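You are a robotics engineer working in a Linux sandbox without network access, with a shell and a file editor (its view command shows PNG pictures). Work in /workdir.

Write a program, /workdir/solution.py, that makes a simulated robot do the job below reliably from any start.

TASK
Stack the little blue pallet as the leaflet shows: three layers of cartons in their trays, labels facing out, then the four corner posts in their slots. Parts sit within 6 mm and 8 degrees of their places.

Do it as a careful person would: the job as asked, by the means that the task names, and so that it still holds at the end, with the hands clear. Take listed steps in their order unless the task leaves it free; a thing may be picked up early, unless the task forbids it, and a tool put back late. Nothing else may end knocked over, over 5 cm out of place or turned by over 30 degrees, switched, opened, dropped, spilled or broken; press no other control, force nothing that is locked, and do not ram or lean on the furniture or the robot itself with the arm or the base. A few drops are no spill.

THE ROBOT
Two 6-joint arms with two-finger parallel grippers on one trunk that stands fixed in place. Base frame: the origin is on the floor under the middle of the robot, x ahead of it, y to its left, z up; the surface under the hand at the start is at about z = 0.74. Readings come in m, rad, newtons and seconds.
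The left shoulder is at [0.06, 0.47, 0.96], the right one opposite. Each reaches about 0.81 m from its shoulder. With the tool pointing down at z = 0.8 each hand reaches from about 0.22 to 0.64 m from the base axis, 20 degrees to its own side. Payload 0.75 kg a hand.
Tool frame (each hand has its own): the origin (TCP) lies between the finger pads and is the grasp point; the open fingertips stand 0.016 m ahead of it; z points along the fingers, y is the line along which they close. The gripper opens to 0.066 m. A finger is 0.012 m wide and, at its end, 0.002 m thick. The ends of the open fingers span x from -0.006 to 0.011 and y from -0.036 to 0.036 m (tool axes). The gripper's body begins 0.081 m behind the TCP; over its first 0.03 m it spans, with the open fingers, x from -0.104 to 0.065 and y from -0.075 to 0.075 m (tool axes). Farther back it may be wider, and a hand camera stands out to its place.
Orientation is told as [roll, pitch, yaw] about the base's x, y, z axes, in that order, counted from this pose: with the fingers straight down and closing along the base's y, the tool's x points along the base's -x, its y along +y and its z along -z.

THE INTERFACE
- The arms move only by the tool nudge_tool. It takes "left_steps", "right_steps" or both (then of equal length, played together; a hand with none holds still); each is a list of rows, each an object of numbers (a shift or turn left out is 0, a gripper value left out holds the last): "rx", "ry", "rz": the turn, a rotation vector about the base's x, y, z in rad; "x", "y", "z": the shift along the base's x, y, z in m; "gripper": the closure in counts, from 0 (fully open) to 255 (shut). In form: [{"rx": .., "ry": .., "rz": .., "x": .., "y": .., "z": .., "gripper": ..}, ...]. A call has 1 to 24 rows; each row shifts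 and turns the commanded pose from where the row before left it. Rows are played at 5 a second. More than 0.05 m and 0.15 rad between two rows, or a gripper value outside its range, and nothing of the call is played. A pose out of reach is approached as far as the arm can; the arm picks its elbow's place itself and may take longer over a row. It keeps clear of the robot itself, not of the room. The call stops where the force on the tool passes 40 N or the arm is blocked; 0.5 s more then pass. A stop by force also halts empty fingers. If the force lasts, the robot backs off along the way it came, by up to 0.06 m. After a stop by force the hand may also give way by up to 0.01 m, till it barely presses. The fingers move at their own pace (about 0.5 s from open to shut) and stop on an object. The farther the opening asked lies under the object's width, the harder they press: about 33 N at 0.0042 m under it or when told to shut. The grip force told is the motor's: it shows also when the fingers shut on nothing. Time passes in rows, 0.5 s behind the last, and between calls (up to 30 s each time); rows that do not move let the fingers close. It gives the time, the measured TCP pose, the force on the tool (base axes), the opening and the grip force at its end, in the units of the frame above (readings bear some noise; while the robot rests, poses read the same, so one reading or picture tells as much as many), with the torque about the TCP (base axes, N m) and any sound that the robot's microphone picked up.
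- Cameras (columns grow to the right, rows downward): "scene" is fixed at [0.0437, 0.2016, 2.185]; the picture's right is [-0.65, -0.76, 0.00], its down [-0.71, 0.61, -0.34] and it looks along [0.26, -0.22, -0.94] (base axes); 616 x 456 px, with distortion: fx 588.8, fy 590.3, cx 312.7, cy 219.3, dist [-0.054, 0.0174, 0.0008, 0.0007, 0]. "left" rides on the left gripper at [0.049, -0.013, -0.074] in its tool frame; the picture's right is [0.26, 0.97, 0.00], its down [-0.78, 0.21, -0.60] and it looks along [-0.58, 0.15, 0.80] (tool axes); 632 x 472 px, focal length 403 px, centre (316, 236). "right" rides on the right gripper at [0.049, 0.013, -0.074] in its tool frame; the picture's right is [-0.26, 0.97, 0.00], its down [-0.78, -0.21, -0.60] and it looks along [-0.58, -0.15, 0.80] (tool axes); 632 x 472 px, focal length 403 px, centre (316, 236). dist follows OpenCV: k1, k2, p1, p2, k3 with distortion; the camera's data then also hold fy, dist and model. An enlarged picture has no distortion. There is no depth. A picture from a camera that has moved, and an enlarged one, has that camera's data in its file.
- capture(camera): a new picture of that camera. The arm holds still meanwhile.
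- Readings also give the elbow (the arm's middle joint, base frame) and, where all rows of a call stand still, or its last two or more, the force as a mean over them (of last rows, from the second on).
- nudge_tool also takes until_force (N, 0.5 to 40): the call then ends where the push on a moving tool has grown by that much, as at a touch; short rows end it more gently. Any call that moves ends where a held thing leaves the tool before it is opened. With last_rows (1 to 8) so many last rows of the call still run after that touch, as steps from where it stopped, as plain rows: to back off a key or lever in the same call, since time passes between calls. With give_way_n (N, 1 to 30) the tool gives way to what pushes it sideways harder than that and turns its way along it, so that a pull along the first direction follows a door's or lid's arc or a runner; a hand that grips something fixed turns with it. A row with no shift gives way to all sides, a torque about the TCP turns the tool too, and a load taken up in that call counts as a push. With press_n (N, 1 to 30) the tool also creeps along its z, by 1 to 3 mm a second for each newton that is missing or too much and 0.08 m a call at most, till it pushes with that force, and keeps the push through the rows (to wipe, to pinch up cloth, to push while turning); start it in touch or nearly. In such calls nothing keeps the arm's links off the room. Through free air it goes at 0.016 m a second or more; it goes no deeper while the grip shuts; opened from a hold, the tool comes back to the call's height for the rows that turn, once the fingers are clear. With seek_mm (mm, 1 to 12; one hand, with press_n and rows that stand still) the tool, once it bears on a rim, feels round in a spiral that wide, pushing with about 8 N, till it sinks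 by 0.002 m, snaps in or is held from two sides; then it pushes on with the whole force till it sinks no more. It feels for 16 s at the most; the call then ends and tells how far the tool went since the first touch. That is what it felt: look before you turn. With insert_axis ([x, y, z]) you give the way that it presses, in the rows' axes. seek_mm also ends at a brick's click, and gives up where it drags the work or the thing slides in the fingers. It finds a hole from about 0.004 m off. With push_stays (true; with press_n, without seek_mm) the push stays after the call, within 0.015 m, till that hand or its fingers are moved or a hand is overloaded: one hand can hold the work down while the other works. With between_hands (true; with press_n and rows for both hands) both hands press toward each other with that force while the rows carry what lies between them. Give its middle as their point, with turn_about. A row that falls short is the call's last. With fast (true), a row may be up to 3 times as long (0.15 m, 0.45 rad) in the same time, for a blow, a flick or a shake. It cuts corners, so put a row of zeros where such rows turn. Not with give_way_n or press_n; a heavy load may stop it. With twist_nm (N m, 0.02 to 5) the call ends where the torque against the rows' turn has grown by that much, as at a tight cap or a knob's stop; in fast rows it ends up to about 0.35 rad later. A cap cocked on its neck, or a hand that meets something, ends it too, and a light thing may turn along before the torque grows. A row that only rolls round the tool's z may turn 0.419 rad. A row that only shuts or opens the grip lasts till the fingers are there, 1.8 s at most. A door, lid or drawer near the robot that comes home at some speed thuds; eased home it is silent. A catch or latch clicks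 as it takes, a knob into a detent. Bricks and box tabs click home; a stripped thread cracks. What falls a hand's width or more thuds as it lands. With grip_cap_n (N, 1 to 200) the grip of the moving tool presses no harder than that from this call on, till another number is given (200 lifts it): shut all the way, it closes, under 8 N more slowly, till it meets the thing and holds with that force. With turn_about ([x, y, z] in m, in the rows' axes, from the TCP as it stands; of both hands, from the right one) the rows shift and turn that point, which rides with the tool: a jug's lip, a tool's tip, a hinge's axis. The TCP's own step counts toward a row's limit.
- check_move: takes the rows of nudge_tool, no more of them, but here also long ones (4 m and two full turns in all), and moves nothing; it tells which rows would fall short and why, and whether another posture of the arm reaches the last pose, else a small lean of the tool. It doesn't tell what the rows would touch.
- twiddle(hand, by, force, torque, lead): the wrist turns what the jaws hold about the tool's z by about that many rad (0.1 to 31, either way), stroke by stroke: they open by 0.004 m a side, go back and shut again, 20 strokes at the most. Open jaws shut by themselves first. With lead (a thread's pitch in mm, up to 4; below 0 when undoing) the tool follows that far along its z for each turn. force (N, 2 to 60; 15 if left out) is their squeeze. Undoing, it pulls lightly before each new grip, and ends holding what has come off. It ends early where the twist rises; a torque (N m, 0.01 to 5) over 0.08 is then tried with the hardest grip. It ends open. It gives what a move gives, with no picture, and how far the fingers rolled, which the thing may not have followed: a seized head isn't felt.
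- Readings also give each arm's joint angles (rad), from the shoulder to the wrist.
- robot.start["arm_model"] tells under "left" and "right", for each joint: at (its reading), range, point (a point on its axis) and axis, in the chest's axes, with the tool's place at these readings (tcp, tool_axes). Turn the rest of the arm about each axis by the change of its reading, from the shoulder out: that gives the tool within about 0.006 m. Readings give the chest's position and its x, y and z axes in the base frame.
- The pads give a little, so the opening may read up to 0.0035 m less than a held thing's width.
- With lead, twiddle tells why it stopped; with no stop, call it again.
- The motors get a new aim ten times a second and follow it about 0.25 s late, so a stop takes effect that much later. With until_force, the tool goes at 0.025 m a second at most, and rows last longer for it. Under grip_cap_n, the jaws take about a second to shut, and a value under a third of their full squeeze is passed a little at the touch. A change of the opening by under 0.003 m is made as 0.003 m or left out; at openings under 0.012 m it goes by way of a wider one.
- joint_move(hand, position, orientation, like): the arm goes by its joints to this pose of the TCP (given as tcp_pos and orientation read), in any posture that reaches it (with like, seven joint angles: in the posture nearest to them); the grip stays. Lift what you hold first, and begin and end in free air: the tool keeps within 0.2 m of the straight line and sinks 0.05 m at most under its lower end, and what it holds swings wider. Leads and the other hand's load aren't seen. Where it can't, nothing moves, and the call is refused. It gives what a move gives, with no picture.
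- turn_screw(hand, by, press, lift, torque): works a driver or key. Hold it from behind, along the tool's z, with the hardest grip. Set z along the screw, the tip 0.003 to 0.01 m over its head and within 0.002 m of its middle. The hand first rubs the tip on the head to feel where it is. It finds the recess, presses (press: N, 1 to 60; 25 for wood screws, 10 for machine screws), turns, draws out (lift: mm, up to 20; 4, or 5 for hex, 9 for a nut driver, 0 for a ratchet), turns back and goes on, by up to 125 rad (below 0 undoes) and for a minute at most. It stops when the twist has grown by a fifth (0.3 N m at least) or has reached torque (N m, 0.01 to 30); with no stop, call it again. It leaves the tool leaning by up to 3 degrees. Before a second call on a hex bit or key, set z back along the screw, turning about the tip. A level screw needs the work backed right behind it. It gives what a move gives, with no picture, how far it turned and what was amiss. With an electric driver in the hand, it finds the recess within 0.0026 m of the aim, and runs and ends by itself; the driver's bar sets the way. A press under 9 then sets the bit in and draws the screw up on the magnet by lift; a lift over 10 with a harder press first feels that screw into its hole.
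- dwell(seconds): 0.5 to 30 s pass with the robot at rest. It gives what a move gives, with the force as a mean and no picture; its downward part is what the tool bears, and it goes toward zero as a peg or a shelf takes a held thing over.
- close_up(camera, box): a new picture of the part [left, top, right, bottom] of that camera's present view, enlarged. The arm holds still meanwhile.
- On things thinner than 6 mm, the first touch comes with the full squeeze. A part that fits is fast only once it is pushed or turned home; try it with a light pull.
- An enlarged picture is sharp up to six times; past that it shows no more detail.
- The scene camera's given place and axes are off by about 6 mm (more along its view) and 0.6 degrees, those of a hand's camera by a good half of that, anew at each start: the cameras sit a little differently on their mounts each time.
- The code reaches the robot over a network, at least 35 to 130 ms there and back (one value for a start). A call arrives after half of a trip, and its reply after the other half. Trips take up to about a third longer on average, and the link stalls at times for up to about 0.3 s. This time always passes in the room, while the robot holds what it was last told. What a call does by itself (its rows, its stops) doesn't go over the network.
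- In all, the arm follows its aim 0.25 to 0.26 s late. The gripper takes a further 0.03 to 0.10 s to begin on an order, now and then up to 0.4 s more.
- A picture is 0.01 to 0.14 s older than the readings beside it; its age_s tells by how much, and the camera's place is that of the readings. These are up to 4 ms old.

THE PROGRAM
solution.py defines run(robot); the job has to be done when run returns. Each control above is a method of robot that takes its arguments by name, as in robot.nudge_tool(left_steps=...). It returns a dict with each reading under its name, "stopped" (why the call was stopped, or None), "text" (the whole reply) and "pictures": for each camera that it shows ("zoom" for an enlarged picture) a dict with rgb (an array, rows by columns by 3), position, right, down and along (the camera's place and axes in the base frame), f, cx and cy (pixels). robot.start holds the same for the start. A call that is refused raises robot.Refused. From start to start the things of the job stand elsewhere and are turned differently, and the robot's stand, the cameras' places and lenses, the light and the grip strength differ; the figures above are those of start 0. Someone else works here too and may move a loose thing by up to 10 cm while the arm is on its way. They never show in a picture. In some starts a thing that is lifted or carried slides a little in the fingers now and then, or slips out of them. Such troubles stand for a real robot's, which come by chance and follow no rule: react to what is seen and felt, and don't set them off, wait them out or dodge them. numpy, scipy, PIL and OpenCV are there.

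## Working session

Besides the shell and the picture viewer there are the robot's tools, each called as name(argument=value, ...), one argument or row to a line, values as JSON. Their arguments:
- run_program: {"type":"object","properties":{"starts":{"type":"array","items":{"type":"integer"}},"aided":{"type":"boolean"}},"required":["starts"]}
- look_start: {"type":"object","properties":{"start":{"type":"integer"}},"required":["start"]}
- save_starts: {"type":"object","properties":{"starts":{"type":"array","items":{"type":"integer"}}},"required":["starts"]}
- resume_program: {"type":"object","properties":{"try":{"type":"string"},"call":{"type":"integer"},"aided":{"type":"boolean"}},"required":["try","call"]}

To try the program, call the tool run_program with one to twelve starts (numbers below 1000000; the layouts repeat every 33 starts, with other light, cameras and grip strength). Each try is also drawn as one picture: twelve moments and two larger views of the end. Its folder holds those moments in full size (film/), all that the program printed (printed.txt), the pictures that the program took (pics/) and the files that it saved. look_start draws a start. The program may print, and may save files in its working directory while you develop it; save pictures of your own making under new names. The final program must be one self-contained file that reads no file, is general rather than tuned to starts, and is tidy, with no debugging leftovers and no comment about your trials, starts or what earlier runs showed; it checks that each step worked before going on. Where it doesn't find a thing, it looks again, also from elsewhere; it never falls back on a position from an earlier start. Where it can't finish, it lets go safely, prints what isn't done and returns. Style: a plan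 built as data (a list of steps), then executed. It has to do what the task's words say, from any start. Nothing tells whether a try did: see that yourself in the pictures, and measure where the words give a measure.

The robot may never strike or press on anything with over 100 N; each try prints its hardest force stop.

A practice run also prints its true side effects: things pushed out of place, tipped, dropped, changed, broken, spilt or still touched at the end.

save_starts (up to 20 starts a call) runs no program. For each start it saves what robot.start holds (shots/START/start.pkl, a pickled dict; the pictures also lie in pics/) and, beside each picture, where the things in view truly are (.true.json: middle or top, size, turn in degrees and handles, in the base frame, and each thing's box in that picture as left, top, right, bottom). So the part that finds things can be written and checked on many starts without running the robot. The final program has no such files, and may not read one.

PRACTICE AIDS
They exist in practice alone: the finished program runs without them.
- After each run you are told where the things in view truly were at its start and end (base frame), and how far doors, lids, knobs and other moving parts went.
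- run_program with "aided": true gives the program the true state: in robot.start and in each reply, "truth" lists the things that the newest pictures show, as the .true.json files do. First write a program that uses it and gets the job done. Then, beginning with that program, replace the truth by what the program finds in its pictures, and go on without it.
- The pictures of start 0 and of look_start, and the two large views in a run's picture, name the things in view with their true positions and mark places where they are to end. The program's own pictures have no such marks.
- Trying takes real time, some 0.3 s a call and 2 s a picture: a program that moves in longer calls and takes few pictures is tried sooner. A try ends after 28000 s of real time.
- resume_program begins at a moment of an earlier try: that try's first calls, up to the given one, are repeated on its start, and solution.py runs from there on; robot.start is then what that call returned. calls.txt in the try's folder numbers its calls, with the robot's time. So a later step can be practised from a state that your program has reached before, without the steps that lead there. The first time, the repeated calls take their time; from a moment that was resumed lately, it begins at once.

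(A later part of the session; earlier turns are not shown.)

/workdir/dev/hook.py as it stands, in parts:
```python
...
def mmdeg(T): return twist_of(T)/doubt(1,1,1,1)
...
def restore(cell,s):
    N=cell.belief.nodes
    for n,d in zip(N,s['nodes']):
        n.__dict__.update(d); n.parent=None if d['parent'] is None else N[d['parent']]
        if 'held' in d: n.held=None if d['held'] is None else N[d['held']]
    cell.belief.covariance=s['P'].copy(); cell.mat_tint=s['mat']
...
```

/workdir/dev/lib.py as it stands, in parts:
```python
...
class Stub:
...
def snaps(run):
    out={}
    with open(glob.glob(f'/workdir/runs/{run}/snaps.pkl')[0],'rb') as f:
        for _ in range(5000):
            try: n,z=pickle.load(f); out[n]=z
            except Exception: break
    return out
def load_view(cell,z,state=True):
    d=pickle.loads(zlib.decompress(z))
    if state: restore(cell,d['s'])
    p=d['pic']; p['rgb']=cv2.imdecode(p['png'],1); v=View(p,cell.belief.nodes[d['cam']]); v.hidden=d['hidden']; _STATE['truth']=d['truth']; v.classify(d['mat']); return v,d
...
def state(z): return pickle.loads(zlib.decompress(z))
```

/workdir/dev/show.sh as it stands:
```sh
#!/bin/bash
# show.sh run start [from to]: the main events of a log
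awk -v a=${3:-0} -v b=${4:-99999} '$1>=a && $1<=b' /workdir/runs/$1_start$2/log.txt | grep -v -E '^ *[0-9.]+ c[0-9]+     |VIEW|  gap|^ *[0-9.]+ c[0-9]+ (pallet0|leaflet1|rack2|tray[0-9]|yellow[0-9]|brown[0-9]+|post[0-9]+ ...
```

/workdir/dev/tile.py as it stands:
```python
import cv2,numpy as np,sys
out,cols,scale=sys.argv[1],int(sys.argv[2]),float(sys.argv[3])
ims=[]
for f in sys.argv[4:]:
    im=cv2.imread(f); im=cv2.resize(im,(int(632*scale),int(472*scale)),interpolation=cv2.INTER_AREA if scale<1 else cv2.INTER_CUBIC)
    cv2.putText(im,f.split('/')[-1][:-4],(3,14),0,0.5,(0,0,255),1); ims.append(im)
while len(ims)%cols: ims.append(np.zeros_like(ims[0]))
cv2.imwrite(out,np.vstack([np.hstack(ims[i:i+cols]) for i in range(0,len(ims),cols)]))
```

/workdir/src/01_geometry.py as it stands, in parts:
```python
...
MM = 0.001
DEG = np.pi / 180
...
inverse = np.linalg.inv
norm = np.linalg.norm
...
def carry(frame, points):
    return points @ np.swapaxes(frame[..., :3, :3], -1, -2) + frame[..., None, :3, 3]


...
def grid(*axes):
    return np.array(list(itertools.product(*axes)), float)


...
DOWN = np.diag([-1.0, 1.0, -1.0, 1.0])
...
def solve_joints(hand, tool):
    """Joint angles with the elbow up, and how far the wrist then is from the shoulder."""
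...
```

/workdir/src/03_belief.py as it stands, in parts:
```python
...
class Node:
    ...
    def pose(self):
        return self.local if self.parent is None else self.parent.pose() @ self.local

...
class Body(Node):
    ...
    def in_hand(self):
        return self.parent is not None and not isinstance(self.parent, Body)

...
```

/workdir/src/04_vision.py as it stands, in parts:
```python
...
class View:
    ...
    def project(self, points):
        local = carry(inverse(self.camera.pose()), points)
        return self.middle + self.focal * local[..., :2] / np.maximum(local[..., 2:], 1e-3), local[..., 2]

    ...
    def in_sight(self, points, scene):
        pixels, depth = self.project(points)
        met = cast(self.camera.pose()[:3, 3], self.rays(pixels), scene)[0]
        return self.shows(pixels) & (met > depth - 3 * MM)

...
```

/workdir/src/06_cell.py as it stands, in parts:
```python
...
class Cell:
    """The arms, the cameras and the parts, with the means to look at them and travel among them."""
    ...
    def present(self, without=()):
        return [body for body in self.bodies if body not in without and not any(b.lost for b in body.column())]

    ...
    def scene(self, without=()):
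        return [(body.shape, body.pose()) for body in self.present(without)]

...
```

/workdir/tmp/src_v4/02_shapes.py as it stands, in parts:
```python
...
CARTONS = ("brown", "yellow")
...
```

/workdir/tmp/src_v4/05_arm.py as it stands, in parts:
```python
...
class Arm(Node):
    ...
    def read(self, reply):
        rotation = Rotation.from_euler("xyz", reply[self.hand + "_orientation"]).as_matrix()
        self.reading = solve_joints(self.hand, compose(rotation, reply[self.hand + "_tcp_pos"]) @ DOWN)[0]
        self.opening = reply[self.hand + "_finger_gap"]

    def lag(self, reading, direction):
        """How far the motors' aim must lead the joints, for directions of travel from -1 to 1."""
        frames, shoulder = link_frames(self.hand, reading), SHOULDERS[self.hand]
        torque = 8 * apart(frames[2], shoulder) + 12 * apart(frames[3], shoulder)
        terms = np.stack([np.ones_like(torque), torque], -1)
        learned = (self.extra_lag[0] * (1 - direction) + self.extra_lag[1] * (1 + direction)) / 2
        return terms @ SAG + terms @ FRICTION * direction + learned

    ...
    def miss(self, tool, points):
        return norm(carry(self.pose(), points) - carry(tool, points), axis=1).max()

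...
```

```bash
cd /workdir && W=330 dev/show.sh 024 714 290 420 | grep -v ' stack '; grep -A16 'passed its limit' runs/024_start714/log.txt | cut -c1-200 | head -24; echo; W=150 dev/show.sh 024 545 575 700 | grep -v ' stack ';  W=150 dev/show.sh 024 545 1390 1480 | grep -v ' stack '; echo;  W=150 dev/show.sh 024 678 860 930 | grep -v ' stack '
```

```text
 294.2 c164 PICK left brown16 [0.66 0.06] tilt 51 ROUGH
 306.2 c169 SETDOWN [0.3  0.05]
 306.2 c169 SETBACK a pose is out of the left arm's reach
 306.2 c169 SETDOWN [0.33 0.05]
 323.9 c179   released brown16 [ 3.55  2.4   0.09 -0.13  0.06  7.45]
 333.6 c183 PICK right brown16 [0.33 0.05] tilt 0 
 365.2 c203   released brown16 [ 0.51 -1.17  0.07  0.25  0.04 -0.1 ]
 367.9 c205 STEP carton 4 of layer 1
 367.9 c206 PICK left brown15 [0.35 0.21] tilt 0 
 384.3 c210 STOPPED stopped in row 5 (left hand): the force on the tool passed its limit at 54 N (the readings are from after the stop); the commanded pose is now the measured one clock: 384.3
 384.3 c210 SETBACK the left arm was stopped: stopped in row 5 (left hand): the force on the tool passed its limit at 54 N (the readings are from after the stop); the commanded pose is now the measured one
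 396.0 c216 PICK left brown15 [0.35 0.21] tilt 0 
 418.3 c224 SETDOWN [0.3  0.05]
 384.3 c210 STOPPED stopped in row 5 (left hand): the force on the tool passed its limit at 54 N (the readings are from after the stop); the commanded pose is now the measured one clock: 384.3
left_tcp_pos: [0.3748, 0.1992, 0.796]
left_orientation: [0.0, 0.002, -1.558]
left_force: [-2.1, 1.2, 6.5]
left_wrist_torque: [-0.11, 0.12, 0.03]
left_finger_gap: 0.0565
left_grip_force: 0.6
left_joint angles: [0.71, 0.487, 0.0, 1.819, -0.002, 0.836, -0.848]
left_elbow: [0.2059, 0.344, 1.197]
right_tcp_pos: [0.2789, -0.6413, 1.0782]
right_orientation: [0.026, -0.016, -0.704]
right_force: [1.6, -1.1, 1.7]
right_wrist_torque: [0.1, 0.11, 0.0]
right_finger_gap: 0.066
right_grip_force: 0
 384.3 c210 SETBACK the left arm was stopped: stopped in row 5 (left hand): the force on the tool passed its limit at 54 N (the readings are from after the stop); the commanded pose is now the measure
 396.0 c215 VIEW 65 cam right
 396.0 c215     pallet0   ok sh 0.90 su 0.57 L 258 chi  0.2 [-0.04  0.17 -0.    0.02 -0.01 -0.02]
 396.0 c215     brown12   ok sh 0.98 su 0.95 L 546 chi  0.1 [ 0.02 -0.03 -0.05  0.    0.03 -0.04]
 396.0 c215     brown13   ok sh 0.92 su 0.68 L 512 chi  0.1 [-0.06 -0.04 -0.07  0.02 -0.   -0.  ]
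 396.0 c215     brown16   ok sh 0.95 su 0.78 L 481 chi  0.1 [ 0.04  0.06  0.02 -0.03  0.02 -0.  ]
 396.0 c215     tray3     ok sh 1.00 su 1.00 L 218 chi  0.3 [-0.14  0.03 -0.03 -0.02  0.01 -0.03]
 396.0 c215     yellow7   ok sh 1.00 su 1.00 L 207 chi  0.2 [-0.07 -0.02 -0.02  0.05 -0.01  0.01]
 396.0 c215     brown17   ok sh 1.00 su 1.00 L 690 chi  0.0 [ 0.01  0.06  0.04  0.01 -0.01 -0.01]

 579.7 c309   released tray5 [ 0.25 -1.28 -0.01 -0.01  0.01  0.03]
 579.7 c310 PICK right tray5 [0.53 0.04] tilt 24 
 600.7 c319 STOPPED stopped in row 9 (right hand): the held thing left the tool; the commanded pose is now the measured one clock: 600.7
 600.7 c319 SETBACK the right arm was stopped: stopped in row 9 (right hand): the held thing left the tool; the commanded pose is now the measured one
 601.6 c320 LOSE tray5
 606.2 c324 ADOPT tray5 False [0.51 0.03]
 606.2 c325 ADOPT tray5 False [0.51 0.01]
 606.2 c325 SEARCH ['tray5']
 616.8 c328 ADOPT tray5 False [0.51 0.01]
 622.0 c330 ADOPT tray5 False [0.51 0.01]
 622.0 c331 ADOPT tray5 True [0.51 0.02]
 622.0 c333 SEARCHED []
 622.0 c333 PICK right tray5 [0.5  0.01] tilt 12 
 637.9 c339 SETBACK the fingers do not get round the tray
 645.4 c344 LOSE tray5
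 645.4 c345 ADOPT tray5 False [0.51 0.02]
 645.4 c345 SEARCH ['tray5']
 656.8 c348 ADOPT tray5 False [0.51 0.01]
 662.0 c350 ADOPT tray5 False [0.51 0.02]
 662.0 c351 ADOPT tray5 True [0.51 0.02]
 662.0 c353 SEARCHED []
 662.0 c353 PICK right tray5 [0.51 0.02] tilt 12 
1393.1 c788   released post19 [-0.03  0.16  1.24 -0.05 -0.17  0.37]
1397.2 c790 STEP post 2
1397.2 c791 PICK right post18 [ 0.55 -0.27] tilt 12 
1407.8 c797 SETBACK the right arm finds no clear way
1407.8 c797 SETDOWN [ 0.58 -0.45]
1431.8 c809   released post18 [-1.37 -2.41  1.15 -0.32  0.02 -0.47]
1445.7 c816 PICK right post20 [ 0.5  -0.34] tilt 12 

 862.9 c455   released yellow7 [-0.63  1.14  0.03  0.11  0.18 -0.38]
 867.6 c457 STEP carton 4 of layer 2
 867.6 c458 PICK right yellow6 [ 0.72 -0.3 ] tilt 41 ROUGH
 884.6 c466 SETDOWN [ 0.61 -0.45]
 910.5 c479 LOSE yellow6
 910.5 c479 ADOPT yellow6 True [ 0.62 -0.47]
 910.5 c479 LOSE yellow6
 910.5 c479 SETBACK the yellow is not where it should be
 924.3 c487 ADOPT yellow6 True [ 0.62 -0.46]
```

```bash
cd /workdir && awk '$1>=367 && $1<=385' runs/024_start714/log.txt | grep -E 'VIEW|brown15|gap' | cut -c1-130 | head; sed -n 206,211p runs/024_start714/calls.txt; awk '$1>=600 && $1<=700' runs/024_start545/log.txt | grep -E 'VIEW|tray5|gap|STEP|releas' | cut -c1-130 | head -60;  awk '$1>=867 && $1<=925' runs/024_start678/log.txt | grep -E 'VIEW|yellow6|gap|sink' | cut -c1-130 | head -40
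```

```text
 367.9 c205 VIEW 62 cam right
 367.9 c206 VIEW 63 cam scene
 367.9 c206     brown15   ok sh 0.92 su 0.77 L 536 chi  0.1 [ 0.01 -0.05 -0.01  0.01  0.   -0.  ]
 367.9 c206 PICK left brown15 [0.35 0.21] tilt 0 
 382.6 c209 VIEW 64 cam left
 382.6 c209     brown15   ok sh 0.99 su 0.96 L 284 chi  0.8 [ 0.08  0.34  0.27 -0.   -0.01  0.02]
206 368.5 s close_up
207 377.7 s nudge_tool
208 382.6 s nudge_tool
209 382.6 s capture
210 384.3 s nudge_tool
211 385.1 s joint_move
 601.6 c320 LOSE tray5
 606.2 c324 VIEW 88 cam right
 606.2 c324     tray5     NO sh 0.32 su 0.13 L 888 chi  0.1 [-1.67  0.27 -0.03 -0.04  0.01  2.26]
 606.2 c324 ADOPT tray5 False [0.51 0.03]
 606.2 c325 VIEW 89 cam scene
 606.2 c325     tray5     ok sh 0.56 su 0.49 L 953 chi  0.1 [-0.99  3.75 -0.01 -0.02  0.05  2.23]
 606.2 c325 ADOPT tray5 False [0.51 0.01]
 606.2 c325 SEARCH ['tray5']
 616.8 c328 VIEW 90 cam left
 616.8 c328     tray5     ok sh 0.61 su 0.24 L 826 chi  0.5 [-3.09 -4.58  0.28 -0.03 -0.04 -3.89]
 616.8 c328 ADOPT tray5 False [0.51 0.01]
 622.0 c330 VIEW 91 cam scene
 622.0 c330     tray5     ok sh 0.56 su 0.49 L 953 chi  0.1 [-0.99  3.72 -0.01 -0.02  0.05  2.29]
 622.0 c330 ADOPT tray5 False [0.51 0.01]
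 622.0 c331 VIEW 92 cam scene
 622.0 c331     tray5     ok sh 0.69 su 0.37 L 963 chi  0.1 [-2.34 -3.82  0.02 -0.02  0.02 -4.65]
 622.0 c331 ADOPT tray5 True [0.51 0.02]
 622.0 c332 VIEW 93 cam scene
 622.0 c332     tray5     ok sh 0.78 su 0.56 L 933 chi  0.8 [ 0.13 -0.2  -0.01 -0.03  0.09  0.28]
 622.0 c333 VIEW 94 cam scene
 622.0 c333     tray5     ok sh 0.68 su 0.36 L 948 chi  0.1 [ 0.02  0.07  0.02 -0.02  0.02 -0.  ]
 622.0 c333 PICK right tray5 [0.5  0.01] tilt 12 
 630.9 c335 VIEW 95 cam right
 630.9 c335     tray5     NO sh 0.71 su 0.03 L 208 chi  1.8 [-0.13  0.62  0.1   0.02 -0.01 -0.01]
 630.9 c335     tray5     ok sh 0.89 su 0.64 L 227 chi  3.2 [ 6.92  0.88  0.23 -0.09 -0.09 -0.18]
 642.2 c342 VIEW 96 cam right
 642.2 c342     tray5     NO sh 0.22 su 0.03 L 802 chi  2.1 [-1.19 -0.05 -0.14 -0.21  0.11  0.17]
 645.4 c344 VIEW 97 cam right
 645.4 c344     tray5     NO sh 0.29 su 0.02 L 312 chi  1.9 [ 1.6   0.03 -0.27  0.16  0.18 -0.18]
 645.4 c344 LOSE tray5
 645.4 c345 VIEW 98 cam scene
 645.4 c345     tray5     ok sh 0.58 su 0.55 L 757 chi  0.1 [ 0.76  1.58 -0.02 -0.01  0.06 -2.97]
 645.4 c345 ADOPT tray5 False [0.51 0.02]
 645.4 c345 SEARCH ['tray5']
 656.8 c348 VIEW 99 cam left
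 656.8 c348     tray5     NO sh 0.55 su 0.15 L 967 chi  0.2 [-1.86  0.25  0.18  0.   -0.01  4.12]
 656.8 c348 ADOPT tray5 False [0.51 0.01]
 662.0 c350 VIEW 100 cam scene
 662.0 c350     tray5     NO sh 0.51 su 0.43 L 969 chi  0.1 [ 0.55  2.45 -0.01 -0.02  0.05 -4.5 ]
 662.0 c350 ADOPT tray5 False [0.51 0.02]
 662.0 c351 VIEW 101 cam scene
 662.0 c351     tray5     ok sh 0.72 su 0.42 L 975 chi  0.1 [-1.01  0.99  0.01 -0.02  0.03 -4.15]
 662.0 c351 ADOPT tray5 True [0.51 0.02]
 662.0 c352 VIEW 102 cam scene
 662.0 c352     tray5     ok sh 0.77 su 0.56 L 969 chi  0.8 [ 0.02 -0.27 -0.01 -0.03  0.09  0.24]
 662.0 c353 VIEW 103 cam scene
 662.0 c353     tray5     ok sh 0.71 su 0.36 L 961 chi  0.2 [ 0.01  0.12  0.02 -0.02  0.01 -0.03]
 662.0 c353 PICK right tray5 [0.51 0.02] tilt 12 
 670.7 c355 VIEW 104 cam right
 670.7 c355     tray5     NO sh 0.92 su 0.03 L 221 chi  0.5 [ 0.06 -0.28 -0.02 -0.02 -0.   -0.09]
 670.7 c355     tray5     ok sh 0.88 su 0.61 L 234 chi  3.0 [ 6.59 -0.58  0.23 -0.09 -0.1   0.08]
 679.3 c361   gap 1.8
 683.2 c363 VIEW 105 cam right
 683.2 c363     tray5     ok sh 1.00 su 1.00 L  53 chi  9.1 [ 2.42  0.73  1.78  0.96 -2.52 -1.33]
 687.4 c366 VIEW 106 cam right
 687.4 c366     tray5     ok sh 0.94 su 0.86 L  61 chi  2.8 [-0.5  -0.26 -0.24 -0.05  0.74  0.22]
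 867.6 c457 VIEW 125 cam right
 867.6 c458 VIEW 126 cam scene
 867.6 c458     yellow6   ok sh 1.00 su 1.00 L 629 chi  0.0 [ 0.   -0.03 -0.02  0.01 -0.    0.  ]
 867.6 c458 PICK right yellow6 [ 0.72 -0.3 ] tilt 41 ROUGH
 875.0 c460 VIEW 127 cam right
 875.0 c460     yellow6   ok sh 0.95 su 0.81 L 512 chi  1.2 [ 0.2  -0.32 -0.29  0.01  0.05  0.08]
 884.6 c466   gap 44.5
 890.2 c468 VIEW 128 cam right
 890.2 c468     yellow6   NO sh 0.06 su 0.01 L 429 chi  0.2 [-0.01 -0.02  0.23 -0.2  -0.13 -0.06]
 890.2 c468     yellow6   NO sh 0.16 su 0.06 L 452 chi  5.2 [-2.31 -1.62  6.22 -0.25 -0.54  0.04]
 890.2 c468     yellow6   NO sh 0.14 su 0.04 L 448 chi  1.3 [-1.65 -1.76  6.23  1.25 -0.97  1.05]
 894.6 c470     sink 3.4 [-3.76  2.15]
 896.3 c471     sink 3.5 [-3.43  2.03]
 898.0 c472     sink 3.8 [-4.88  2.76]
 901.0 c475 VIEW 129 cam right
 901.0 c475     yellow6   NO sh 0.17 su 0.05 L 504 chi  3.8 [-2.62  0.81  0.69  0.05 -0.02  0.6 ]
 901.0 c475     yellow6   NO sh 0.16 su 0.05 L 501 chi  2.7 [-2.37  0.4   0.56  0.04  0.    0.4 ]
 901.0 c475     yellow6   NO sh 0.15 su 0.06 L 505 chi  1.1 [-2.55  0.68  0.26  0.08  0.06  3.08]
 901.0 c475     yellow6   NO sh 0.17 su 0.05 L 507 chi  3.8 [-2.64  0.85  0.68  0.05 -0.01  0.64]
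 910.5 c479 VIEW 130 cam right
 910.5 c479     yellow6   NO sh 0.06 su 0.04 L 426 chi  1.3 [-1.8   0.37 -0.03 -0.01 -0.02  0.55]
 910.5 c479     yellow6   NO sh 0.04 su 0.03 L 426 chi  1.2 [-1.36  0.9   0.   -0.01 -0.01  0.74]
 910.5 c479     yellow6   NO sh 0.08 su 0.05 L 424 chi  3.2 [-6.71  3.62  0.03 -0.02 -0.03 -1.62]
 910.5 c479     yellow6   NO sh 0.06 su 0.04 L 426 chi  1.5 [-1.91  0.37 -0.02 -0.01 -0.02  0.53]
 910.5 c479 LOSE yellow6
 910.5 c479     yellow6   ok sh 1.00 su 1.00 L 424 chi  0.1 [ 0.28 -2.28 -0.16 -0.01  0.   -0.92]
 910.5 c479 ADOPT yellow6 True [ 0.62 -0.47]
 910.5 c479 LOSE yellow6
 916.1 c482 VIEW 131 cam right
 919.3 c484 VIEW 132 cam right
 924.3 c486 VIEW 133 cam right
 924.3 c487 VIEW 134 cam scene
 924.3 c487     yellow6   ok sh 1.00 su 1.00 L 629 chi  0.0 [-2.35  2.24 -0.    0.    0.01 -0.89]
 924.3 c487 ADOPT yellow6 True [ 0.62 -0.46]
```

```bash
cd /workdir && python dev/tile.py tmp/t.png 3 0.6 runs/024_start714/v064.jpg runs/024_start545/v088.jpg runs/024_start545/v090.jpg runs/024_start545/v095.jpg runs/024_start678/v127.jpg runs/024_start678/v128.jpg runs/024_start501/v20{3,4}.jpg runs/024_start770/v231.jpg; grep -n -E 'VIEW|PICK' runs/024_start501/log.txt | awk '$2>1130 && $2<1170' | head; grep -E 'VIEW|post21|rack2' runs/024_start770/log.txt | awk '$1>1160 && $1<1190' | cut -c1-120
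```

```text
1161.1 c652 VIEW 185 cam right
1165.8 c654 VIEW 186 cam right
1165.8 c654     post21    ok sh 1.00 su 1.00 L 252 chi  0.7 [-0.3   0.23  0.   -0.04 -0.02  0.03]
1165.8 c654     rack2     ok sh 0.98 su 0.94 L 567 chi  0.4 [ 0.06 -0.02  0.24 -0.03 -0.04 -0.01]
1167.7 c656 VIEW 187 cam right
1167.7 c656     post21    ok sh 1.00 su 1.00 L 259 chi  0.0 [-0.02  0.03  0.   -0.01 -0.01  0.  ]
1167.7 c656     rack2     ok sh 0.98 su 0.95 L 567 chi  0.3 [-0.01 -0.06  0.19 -0.02 -0.04 -0.01]
1167.7 c657 VIEW 188 cam scene
1167.7 c657     post21    ok sh 1.00 su 1.00 L 365 chi  0.2 [ 0.04 -0.03  0.01  0.03  0.04 -0.  ]
1167.7 c657     rack2     ok sh 1.00 su 1.00 L 440 chi  0.0 [-0.03  0.01 -0.   -0.   -0.   -0.01]
1167.7 c657 PICK right post21 [ 0.58 -0.39] tilt 12 
1175.8 c660 VIEW 189 cam right
1175.8 c660     post21    NO sh 0.53 su 0.26 L 389 chi  1.7 [-0.21 -0.29  0.01  0.11 -0.11 -0.02]
1175.8 c660     post21    NO sh 0.36 su 0.21 L 340 chi  1.9 [-5.03  0.49 -0.12 -0.38  0.1   0.92]
1175.8 c660     post21    NO sh 0.53 su 0.26 L 389 chi  1.7 [-0.21 -0.29  0.01  0.11 -0.11 -0.02]
1175.8 c660     rack2     ok sh 0.93 su 0.83 L 238 chi  0.6 [-0.34 -0.17 -0.03 -0.01  0.03  0.  ]
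1177.8 c662 VIEW 190 cam right
1177.8 c662     post21    NO sh 0.62 su 0.17 L 384 chi  2.4 [-0.03 -0.15  0.1   0.15 -0.23 -0.  ]
1177.8 c662     post21    NO sh 0.52 su 0.29 L 355 chi  0.3 [-0.96  2.29  0.03  0.07 -0.05  0.97]
1177.8 c662     post21    NO sh 0.67 su 0.19 L 384 chi  2.2 [-0.03 -0.02  0.1   0.13 -0.24 -0.  ]
1177.8 c662     rack2     ok sh 0.97 su 0.90 L 399 chi  0.5 [-0.22  0.07  0.05 -0.    0.01 -0.01]
1177.8 c662 LOSE post21
1181.5 c664 VIEW 191 cam right
1181.5 c665 VIEW 192 cam scene
1181.5 c665     rack2     ok sh 0.96 su 0.87 L 600 chi  0.0 [-0.01  0.01  0.01 -0.01 -0.01  0.  ]
1181.5 c665 SEARCH ['post21']
1185.8 c667 VIEW 193 cam right
1185.8 c667     rack2     ok sh 0.82 su 0.58 L 399 chi  0.2 [-0.12 -0.05  0.03  0.    0.   -0.02]
```

View /workdir/tmp/t.png

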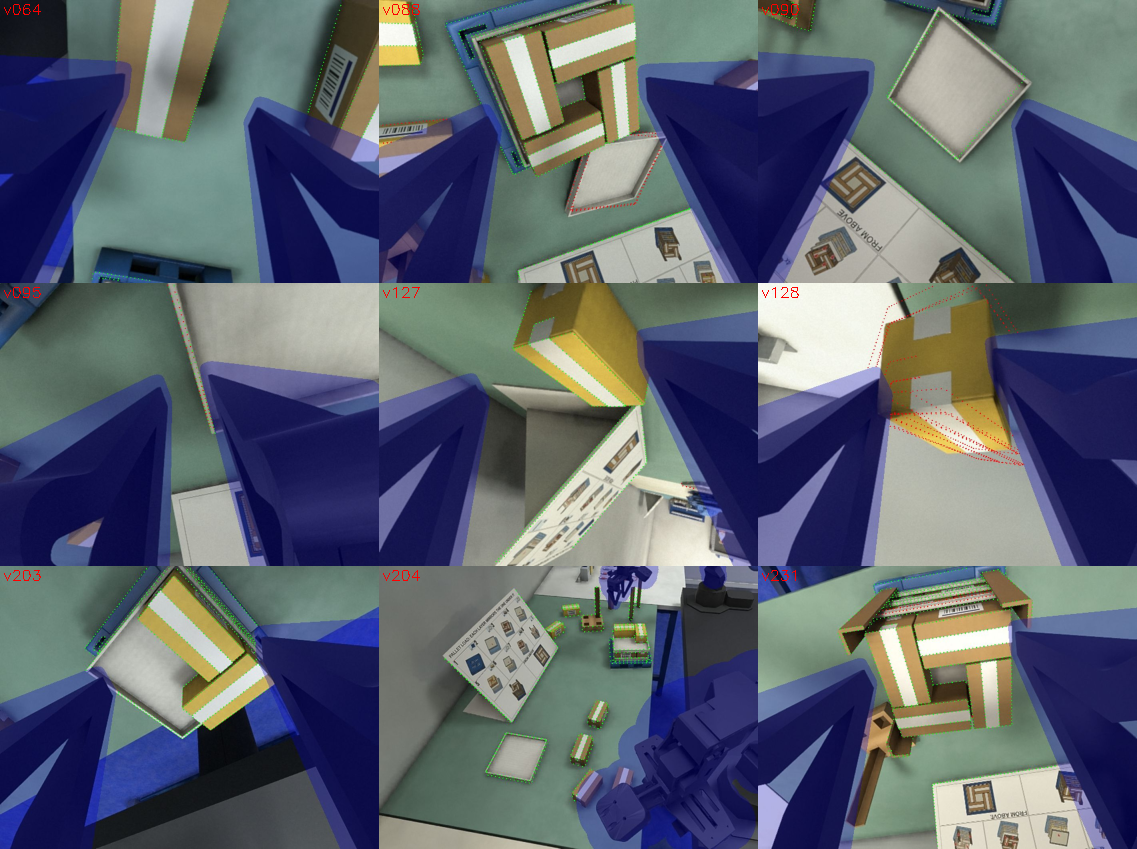

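```bash
cd /workdir && python dev/tile.py tmp/t.png 2 0.8 runs/024_start770/v189.jpg runs/024_start770/v190.jpg runs/024_start714/v066.jpg runs/024_start714/v067.jpg; awk '$1>=384 && $1<=410' runs/024_start714/log.txt | grep -E 'VIEW|brown15|gap' | cut -c1-130 | head;  awk '$1>=1130 && $1<=1175' runs/024_start501/log.txt | grep -E 'VIEW|yellow6|gap' | cut -c1-130 | head -20
python - <<'E'
exec(open('/workdir/dev/lib.py').read())
S=snaps('024_start714'); cell=Cell(Stub(714)); _STATE['cell']=cell
v,d=load_view(cell,S[64]); a=cell.arms['left']; b=cell.bodies[15]
print(mmdeg(inverse(b.pose())@a.pose()@DOWN), a.offsets/DEG, a.extra_lag/DEG, a.reading, a.adrift)
print('aim-reading',(solve_joints('left',a.aim)[0]-a.reading)/DEG, a.lag(a.reading,0)/DEG)
a.reading=np.array([0.71, 0.487, 1.819, -0.002, 0.836, -0.848]); print(mmdeg(inverse(b.pose())@a.pose()@DOWN))
E
```

```text
 396.0 c215 VIEW 65 cam right
 396.0 c216 VIEW 66 cam scene
 396.0 c216     brown15   ok sh 0.92 su 0.77 L 536 chi  0.8 [ 0.1   0.13  0.03 -0.05  0.04 -0.03]
 396.0 c216 PICK left brown15 [0.35 0.21] tilt 0 
1132.9 c563 VIEW 199 cam right
1132.9 c564 VIEW 200 cam scene
1132.9 c564     yellow6   ok sh 0.88 su 0.74 L 546 chi  0.0 [-0.01  0.03 -0.02 -0.01 -0.01 -0.01]
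1132.9 c564 PICK right yellow6 [ 0.76 -0.23] tilt 41 ROUGH
1141.2 c566 VIEW 201 cam right
1141.2 c566     yellow6   ok sh 0.96 su 0.77 L 583 chi  1.8 [ 0.43 -0.06  0.73 -0.03  0.    0.07]
1153.1 c574 VIEW 202 cam right
1157.5 c576 VIEW 203 cam right
1157.5 c577 VIEW 204 cam scene
1157.5 c577     yellow6   ok sh 0.83 su 0.72 L 546 chi  0.7 [ 0.06 -0.13  0.08  0.04  0.02  0.  ]
1157.5 c577 PICK right yellow6 [ 0.76 -0.23] tilt 41 ROUGH
1165.5 c579 VIEW 205 cam right
1165.5 c579     yellow6   NO sh 0.51 su 0.05 L 616 chi  3.7 [ 0.28 -0.26  0.93  0.   -0.    0.05]
1165.5 c579     yellow6   NO sh 0.51 su 0.05 L 616 chi  3.7 [ 0.28 -0.26  0.93  0.   -0.    0.05]
1165.5 c579     yellow6   ok sh 0.94 su 0.68 L 516 chi  1.3 [ 3.12 -2.24  0.    0.14  0.12  1.32]
1170.2 c582 VIEW 206 cam right
1174.6 c584 VIEW 207 cam right
1174.6 c585 VIEW 208 cam scene
1174.6 c585     yellow6   ok sh 0.83 su 0.72 L 546 chi  0.0 [ 0.04 -0.07  0.01 -0.02 -0.02 -0.01]
[ 7.76 15.93 77.96 -0.49 -0.19 -0.53] [ 0.14  0.12  0.2   0.06 -1.44 -0.72] [[-0.2  -0.67  0.24 -0.21  0.13 -0.3 ]
 [ 0.57 -0.42  0.45  0.12  0.46 -0.03]] [ 0.7   0.44  1.81  0.01  0.92 -0.86] False
aim-reading [ 1.61 -4.71  2.84 -0.55  0.24  2.17] [ 0.18 -1.45 -0.16 -0.05  0.2  -0.16]
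[11.14 18.97 56.82  0.97 -0.62 -0.76]
```

View /workdir/tmp/t.png

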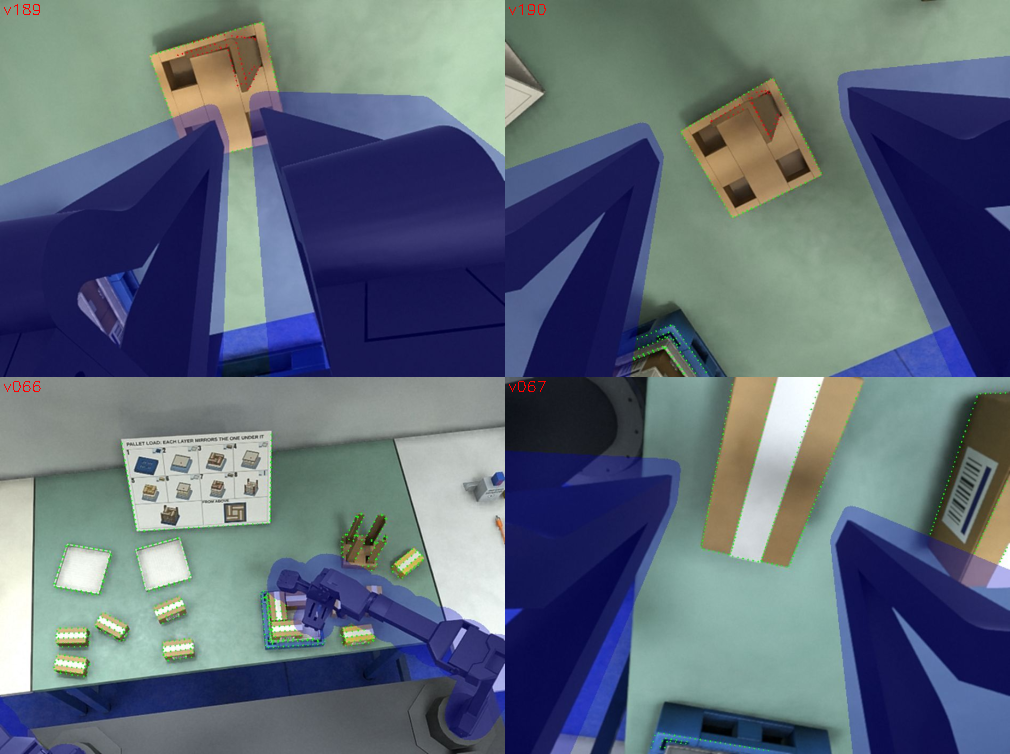

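```bash
cd /workdir && cat > tmp/desync.py <<'E'
exec(open('/workdir/dev/lib.py').read())
for run in sorted(glob.glob('/workdir/runs/%s_start*'%sys.argv[1])):
    run=run.split('/')[-1]; S=snaps(run); cell=Cell(Stub(0)); out=[]; D=[]
    for n,z in S.items():
        d=state(z)
        if d['cam'] not in(3,7): continue
        restore(cell,d['s']); a=cell.arms['left' if d['cam']==3 else 'right']
        if a.adrift: continue
        e=(solve_joints(a.hand,a.aim)[0]-a.reading-a.lag(a.reading,0))/DEG; D.append(e)
        if np.abs(e).max()>1.6: out.append(f"{n}{a.hand[0]}:{np.abs(e).max():.1f}j{np.abs(e).argmax()}")
    print(run,np.percentile(np.abs(D),90,axis=0),*out)
E
python tmp/desync.py 024
```

```text
024_start462 [0.16 0.37 0.57 0.26 0.47 0.3 ]
024_start501 [0.2  0.37 0.62 0.3  0.44 0.35]
024_start545 [0.2  0.34 0.45 0.3  0.38 0.33]
024_start576 [0.18 0.28 0.49 0.28 0.36 0.3 ] 89r:3.2j5
024_start596 [0.18 0.3  0.51 0.25 0.38 0.34] 111l:1.7j5
024_start631 [0.61 0.45 0.79 0.42 0.67 0.39]
024_start678 [0.23 0.42 0.72 0.32 0.47 0.35] 227r:2.0j2
024_start714 [0.27 0.45 0.68 0.52 0.57 0.45] 14r:2.0j2 55l:2.7j1 64l:3.3j1 135r:2.3j3 142r:1.6j2 153r:2.3j2
024_start751 [0.12 0.24 0.37 0.29 0.33 0.3 ]
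024_start770 [0.18 0.33 0.49 0.24 0.36 0.34]
024_start820 [0.14 0.26 0.39 0.28 0.27 0.29]
024_start828 [0.17 0.29 0.44 0.3  0.39 0.3 ]
```

```bash
cd /workdir && for f in runs/0*/log.txt; do if grep -q 'STOPPED.*held thing' $f; then echo == $f picks $(grep -c PICK $f); awk '/PICK/{n++; p=$0} /  gap/{g=$1} /STOPPED.*held/{print "  #" n, p, "| dt", $1-g; getline a; getline a2; for(i=0;i<16;i++){ if(a ~ /tcp_pos/ ) printf "      %s", a; a=a2; getline a2}; print ""}' $f | cut -c1-200; fi; done; ls -d runs/0*_start* | wc -l; for f in runs/0*/log.txt; do grep -c PICK $f; done | awk '$1>3{s+=$1;n++} END{print s,n}'
```

```text
== runs/019_start355/log.txt picks 35
  #35 1301.1 c742 PICK right tray5 [ 0.37 -0.11] tilt 0  | dt 49.6
      left_tcp_pos: [0.2684, 0.6562, 1.0768]      right_tcp_pos: [0.3749, -0.0901, 0.8488]
== runs/019_start68/log.txt picks 37
  #19  735.8 c426 PICK right brown16 [0.3  0.05] tilt 0  | dt 2.9
      left_tcp_pos: [0.2774, 0.6492, 1.0773]      right_tcp_pos: [0.3247, -0.0142, 0.974]
  #36 1341.7 c768 PICK right yellow8 [ 0.34 -0.15] tilt 0  | dt 28.2
      left_tcp_pos: [0.2772, 0.6476, 1.0757]      right_tcp_pos: [0.331, -0.1404, 0.9026]
== runs/024_start462/log.txt picks 16
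  #7  300.5 c159 PICK right brown12 [0.38 0.09] tilt 36  | dt 30.6
      left_tcp_pos: [0.2718, 0.633, 1.0754]      right_tcp_pos: [0.371, 0.0924, 0.8278]
== runs/024_start545/log.txt picks 38
  #14  579.7 c310 PICK right tray5 [0.53 0.04] tilt 24  | dt 2.8
      left_tcp_pos: [0.2713, 0.6495, 1.0778]      right_tcp_pos: [0.4566, -0.0327, 0.8723]
== runs/024_start820/log.txt picks 20
  #6  258.8 c140 PICK right brown11 [0.38 0.11] tilt 24  | dt 44.4
      left_tcp_pos: [0.2649, 0.6405, 1.0755]      right_tcp_pos: [0.3734, 0.1137, 0.829]
== runs/024_start828/log.txt picks 32
  #7  324.7 c161 PICK right brown17 [ 0.36 -0.58] tilt 0  | dt 40.9
      left_tcp_pos: [0.2766, 0.6497, 1.076]      right_tcp_pos: [0.3647, -0.583, 0.8283]
  #23  873.8 c469 PICK right brown10 [0.3  0.07] tilt 12  | dt 33
      left_tcp_pos: [0.2767, 0.652, 1.0753]      right_tcp_pos: [0.3056, 0.0852, 0.8238]
68
958 38
```

```bash
cd /workdir && cat > tmp/lab.py <<'E'
exec(open('/workdir/dev/lib.py').read())
cell=Cell(Stub(0)); _STATE['cell']=cell; tiles=[]; prof=[]
for run in ('024_start714','024_start631','024_start545','024_start828'):
    S=snaps(run); got=[]
    for n in list(S)[8:90]:
        d=state(S[n])
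        if d['cam'] not in (3,7): continue
        v,d=load_view(cell,S[n])
        for b in cell.present():
            if b.kind not in CARTONS or abs(b.label)<1 or b.in_hand(): continue
            s=np.sign(b.label); eye=carry(inverse(b.pose()),v.camera.pose()[None,:3,3])[0]-[0,0,.02]
            f=(s*eye[1]-.022)/norm(eye); h=f*.024*v.focal/norm(eye)
            if h<12: continue
            P=carry(b.pose(),grid(np.linspace(-15,15,5),(22*s,),(10,20,30))*MM)
            if not v.in_sight(P,cell.scene()).all(): continue
            g=grid(np.linspace(40,0,81),np.linspace(-42,42,169)); px=v.project(carry(b.pose(),np.c_[-s*g[:,1],np.full(len(g),22*s),g[:,0]]*MM))[0].reshape(81,169,2).astype(np.float32)
            got.append((h,cv2.remap(v.rgb,px,None,1),cv2.remap(v.tints.astype(np.float32),px,None,1)))
    got.sort(key=lambda g:-g[0]); got=got[:3]+got[-3:]
    for h,im,t in got: tiles.append(im); print(run[-3:],'%.0f'%h,np.round(t[12:70:4,55:115,1].mean(1),2))
tiles=tiles[:len(tiles)//6*6]; im=np.vstack([np.hstack(tiles[i:i+6]) for i in range(0,len(tiles),6)]); cv2.imwrite('tmp/t.png',cv2.resize(im[:,:,::-1],None,fx=1.2,fy=1.2))
E
python tmp/lab.py
```

```text
714 25 [ 0.5   0.36  0.02 -0.55 -0.59  0.02  0.04  0.03  0.04  0.04  0.04  0.05  0.05  0.07  0.39]
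714 24 [ 0.41  0.09 -0.04 -0.48 -0.12  0.01  0.01  0.01  0.01  0.01  0.    0.    0.01  0.07  0.34]
714 24 [ 0.39  0.04 -0.18 -0.6  -0.    0.03  0.03  0.02  0.02  0.02  0.02  0.02  0.03  0.2   0.45]
714 21 [ 0.83  0.32 -0.03 -0.73 -0.34  0.01  0.02  0.02  0.01  0.01  0.01  0.01  0.02  0.16  0.74]
714 21 [ 0.83  0.31 -0.02 -0.66 -0.22  0.03  0.04  0.04  0.04  0.04  0.04  0.04  0.05  0.2   0.72]
714 21 [ 0.73  0.08 -0.21 -0.72 -0.06  0.02  0.01  0.01  0.01  0.01  0.01  0.01  0.04  0.36  0.77]
631 20 [ 0.51  0.29 -0.01 -0.53 -0.59 -0.03  0.    0.    0.    0.    0.    0.    0.    0.03  0.32]
631 19 [ 0.52  0.36  0.05 -0.37 -0.58  0.01  0.05  0.05  0.05  0.05  0.05  0.05  0.05  0.07  0.28]
631 18 [ 0.47  0.47  0.41  0.13 -0.04 -0.45 -0.33 -0.05 -0.03 -0.03 -0.03 -0.03 -0.03 -0.03 -0.03]
631 17 [ 0.37  0.06 -0.08 -0.54 -0.18 -0.04 -0.04 -0.04 -0.04 -0.03 -0.03 -0.03 -0.02  0.06  0.3 ]
631 16 [ 0.82  0.33  0.   -0.53 -0.25  0.02  0.04  0.03  0.03  0.03  0.03  0.03  0.04  0.17  0.63]
631 13 [ 0.51  0.51  0.45  0.21  0.03 -0.27 -0.09  0.07  0.08  0.08  0.08  0.08  0.08  0.08  0.08]
545 27 [ 0.88  0.34 -0.01 -0.73 -0.34  0.01  0.01  0.01  0.01  0.01  0.02  0.01  0.01  0.09  0.65]
545 19 [ 0.48  0.14 -0.02 -0.45 -0.21 -0.    0.01  0.01  0.01  0.01  0.01  0.01  0.01  0.05  0.3 ]
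545 16 [ 0.81  0.37  0.02 -0.25 -0.27 -0.02  0.01  0.01  0.01  0.01  0.01  0.01  0.01  0.07  0.37]
545 16 [ 0.81  0.37  0.02 -0.25 -0.27 -0.02  0.01  0.01  0.01  0.01  0.01  0.01  0.01  0.07  0.37]
545 15 [ 0.46  0.11 -0.04 -0.45 -0.18 -0.01  0.    0.    0.   -0.   -0.   -0.    0.    0.05  0.3 ]
545 15 [ 0.47  0.13 -0.02 -0.39 -0.2  -0.01  0.01  0.01  0.01  0.01  0.01  0.01  0.01  0.05  0.28]
828 34 [ 0.49  0.15 -0.03 -0.71 -0.36  0.02  0.02  0.02  0.02  0.02  0.02  0.02  0.02  0.03  0.03]
828 29 [ 0.48  0.02 -0.18 -0.74 -0.07  0.01  0.01  0.01  0.01  0.02  0.02  0.02  0.04  0.02 -0.03]
828 19 [ 0.61  0.16 -0.03 -0.27 -0.07  0.02  0.03  0.03  0.03  0.03  0.03  0.03  0.05  0.2   0.59]
828 29 [ 0.48  0.02 -0.18 -0.74 -0.07  0.01  0.01  0.01  0.01  0.02  0.02  0.02  0.04  0.02 -0.03]
828 19 [ 0.61  0.16 -0.03 -0.27 -0.07  0.02  0.03  0.03  0.03  0.03  0.03  0.03  0.05  0.2   0.59]
828 13 [ 0.02 -0.12 -0.02  0.04  0.06  0.06  0.06  0.06  0.06  0.06  0.09  0.24  0.57  0.65  0.39]
```

View /workdir/tmp/t.png

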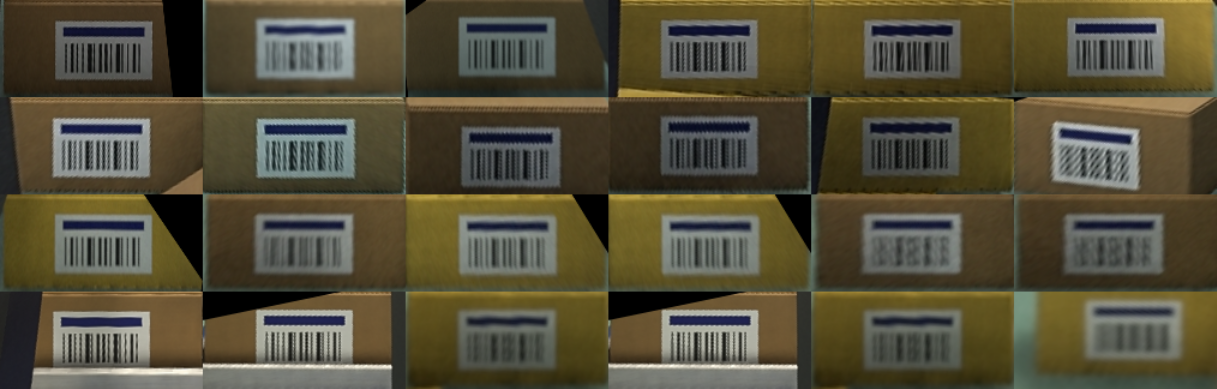

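```bash
cd /workdir && cat tmp/ed.py && rm -rf tmp/src_v5 && cp -r src tmp/src_v5
```

```text
def sub(f,a,b,n=1):
    f='/workdir/src/'+[x for x in __import__('os').listdir('/workdir/src') if x.startswith(f)][0]
    s=open(f).read(); assert s.count(a)>=1,(f,a); open(f,'w').write(s.replace(a,b,n))
def func(f,start,new):
    """replaces the def that begins with `start` (with its indentation) by new text"""
    import re
    f='/workdir/src/'+[x for x in __import__('os').listdir('/workdir/src') if x.startswith(f)][0]
    L=open(f).read().split('\n'); i=[k for k,l in enumerate(L) if l.startswith(start)]; assert len(i)==1,(f,start,i); i=i[0]
    ind=len(start)-len(start.lstrip()); j=i+1
    while j<len(L) and (not L[j].strip() or len(L[j])-len(L[j].lstrip())>ind): j+=1
    while not L[j-1].strip(): j-=1
    L[i:j]=new.strip('\n').split('\n') if new else []
    if not new: del L[i]
    open(f,'w').write('\n'.join(L))
```

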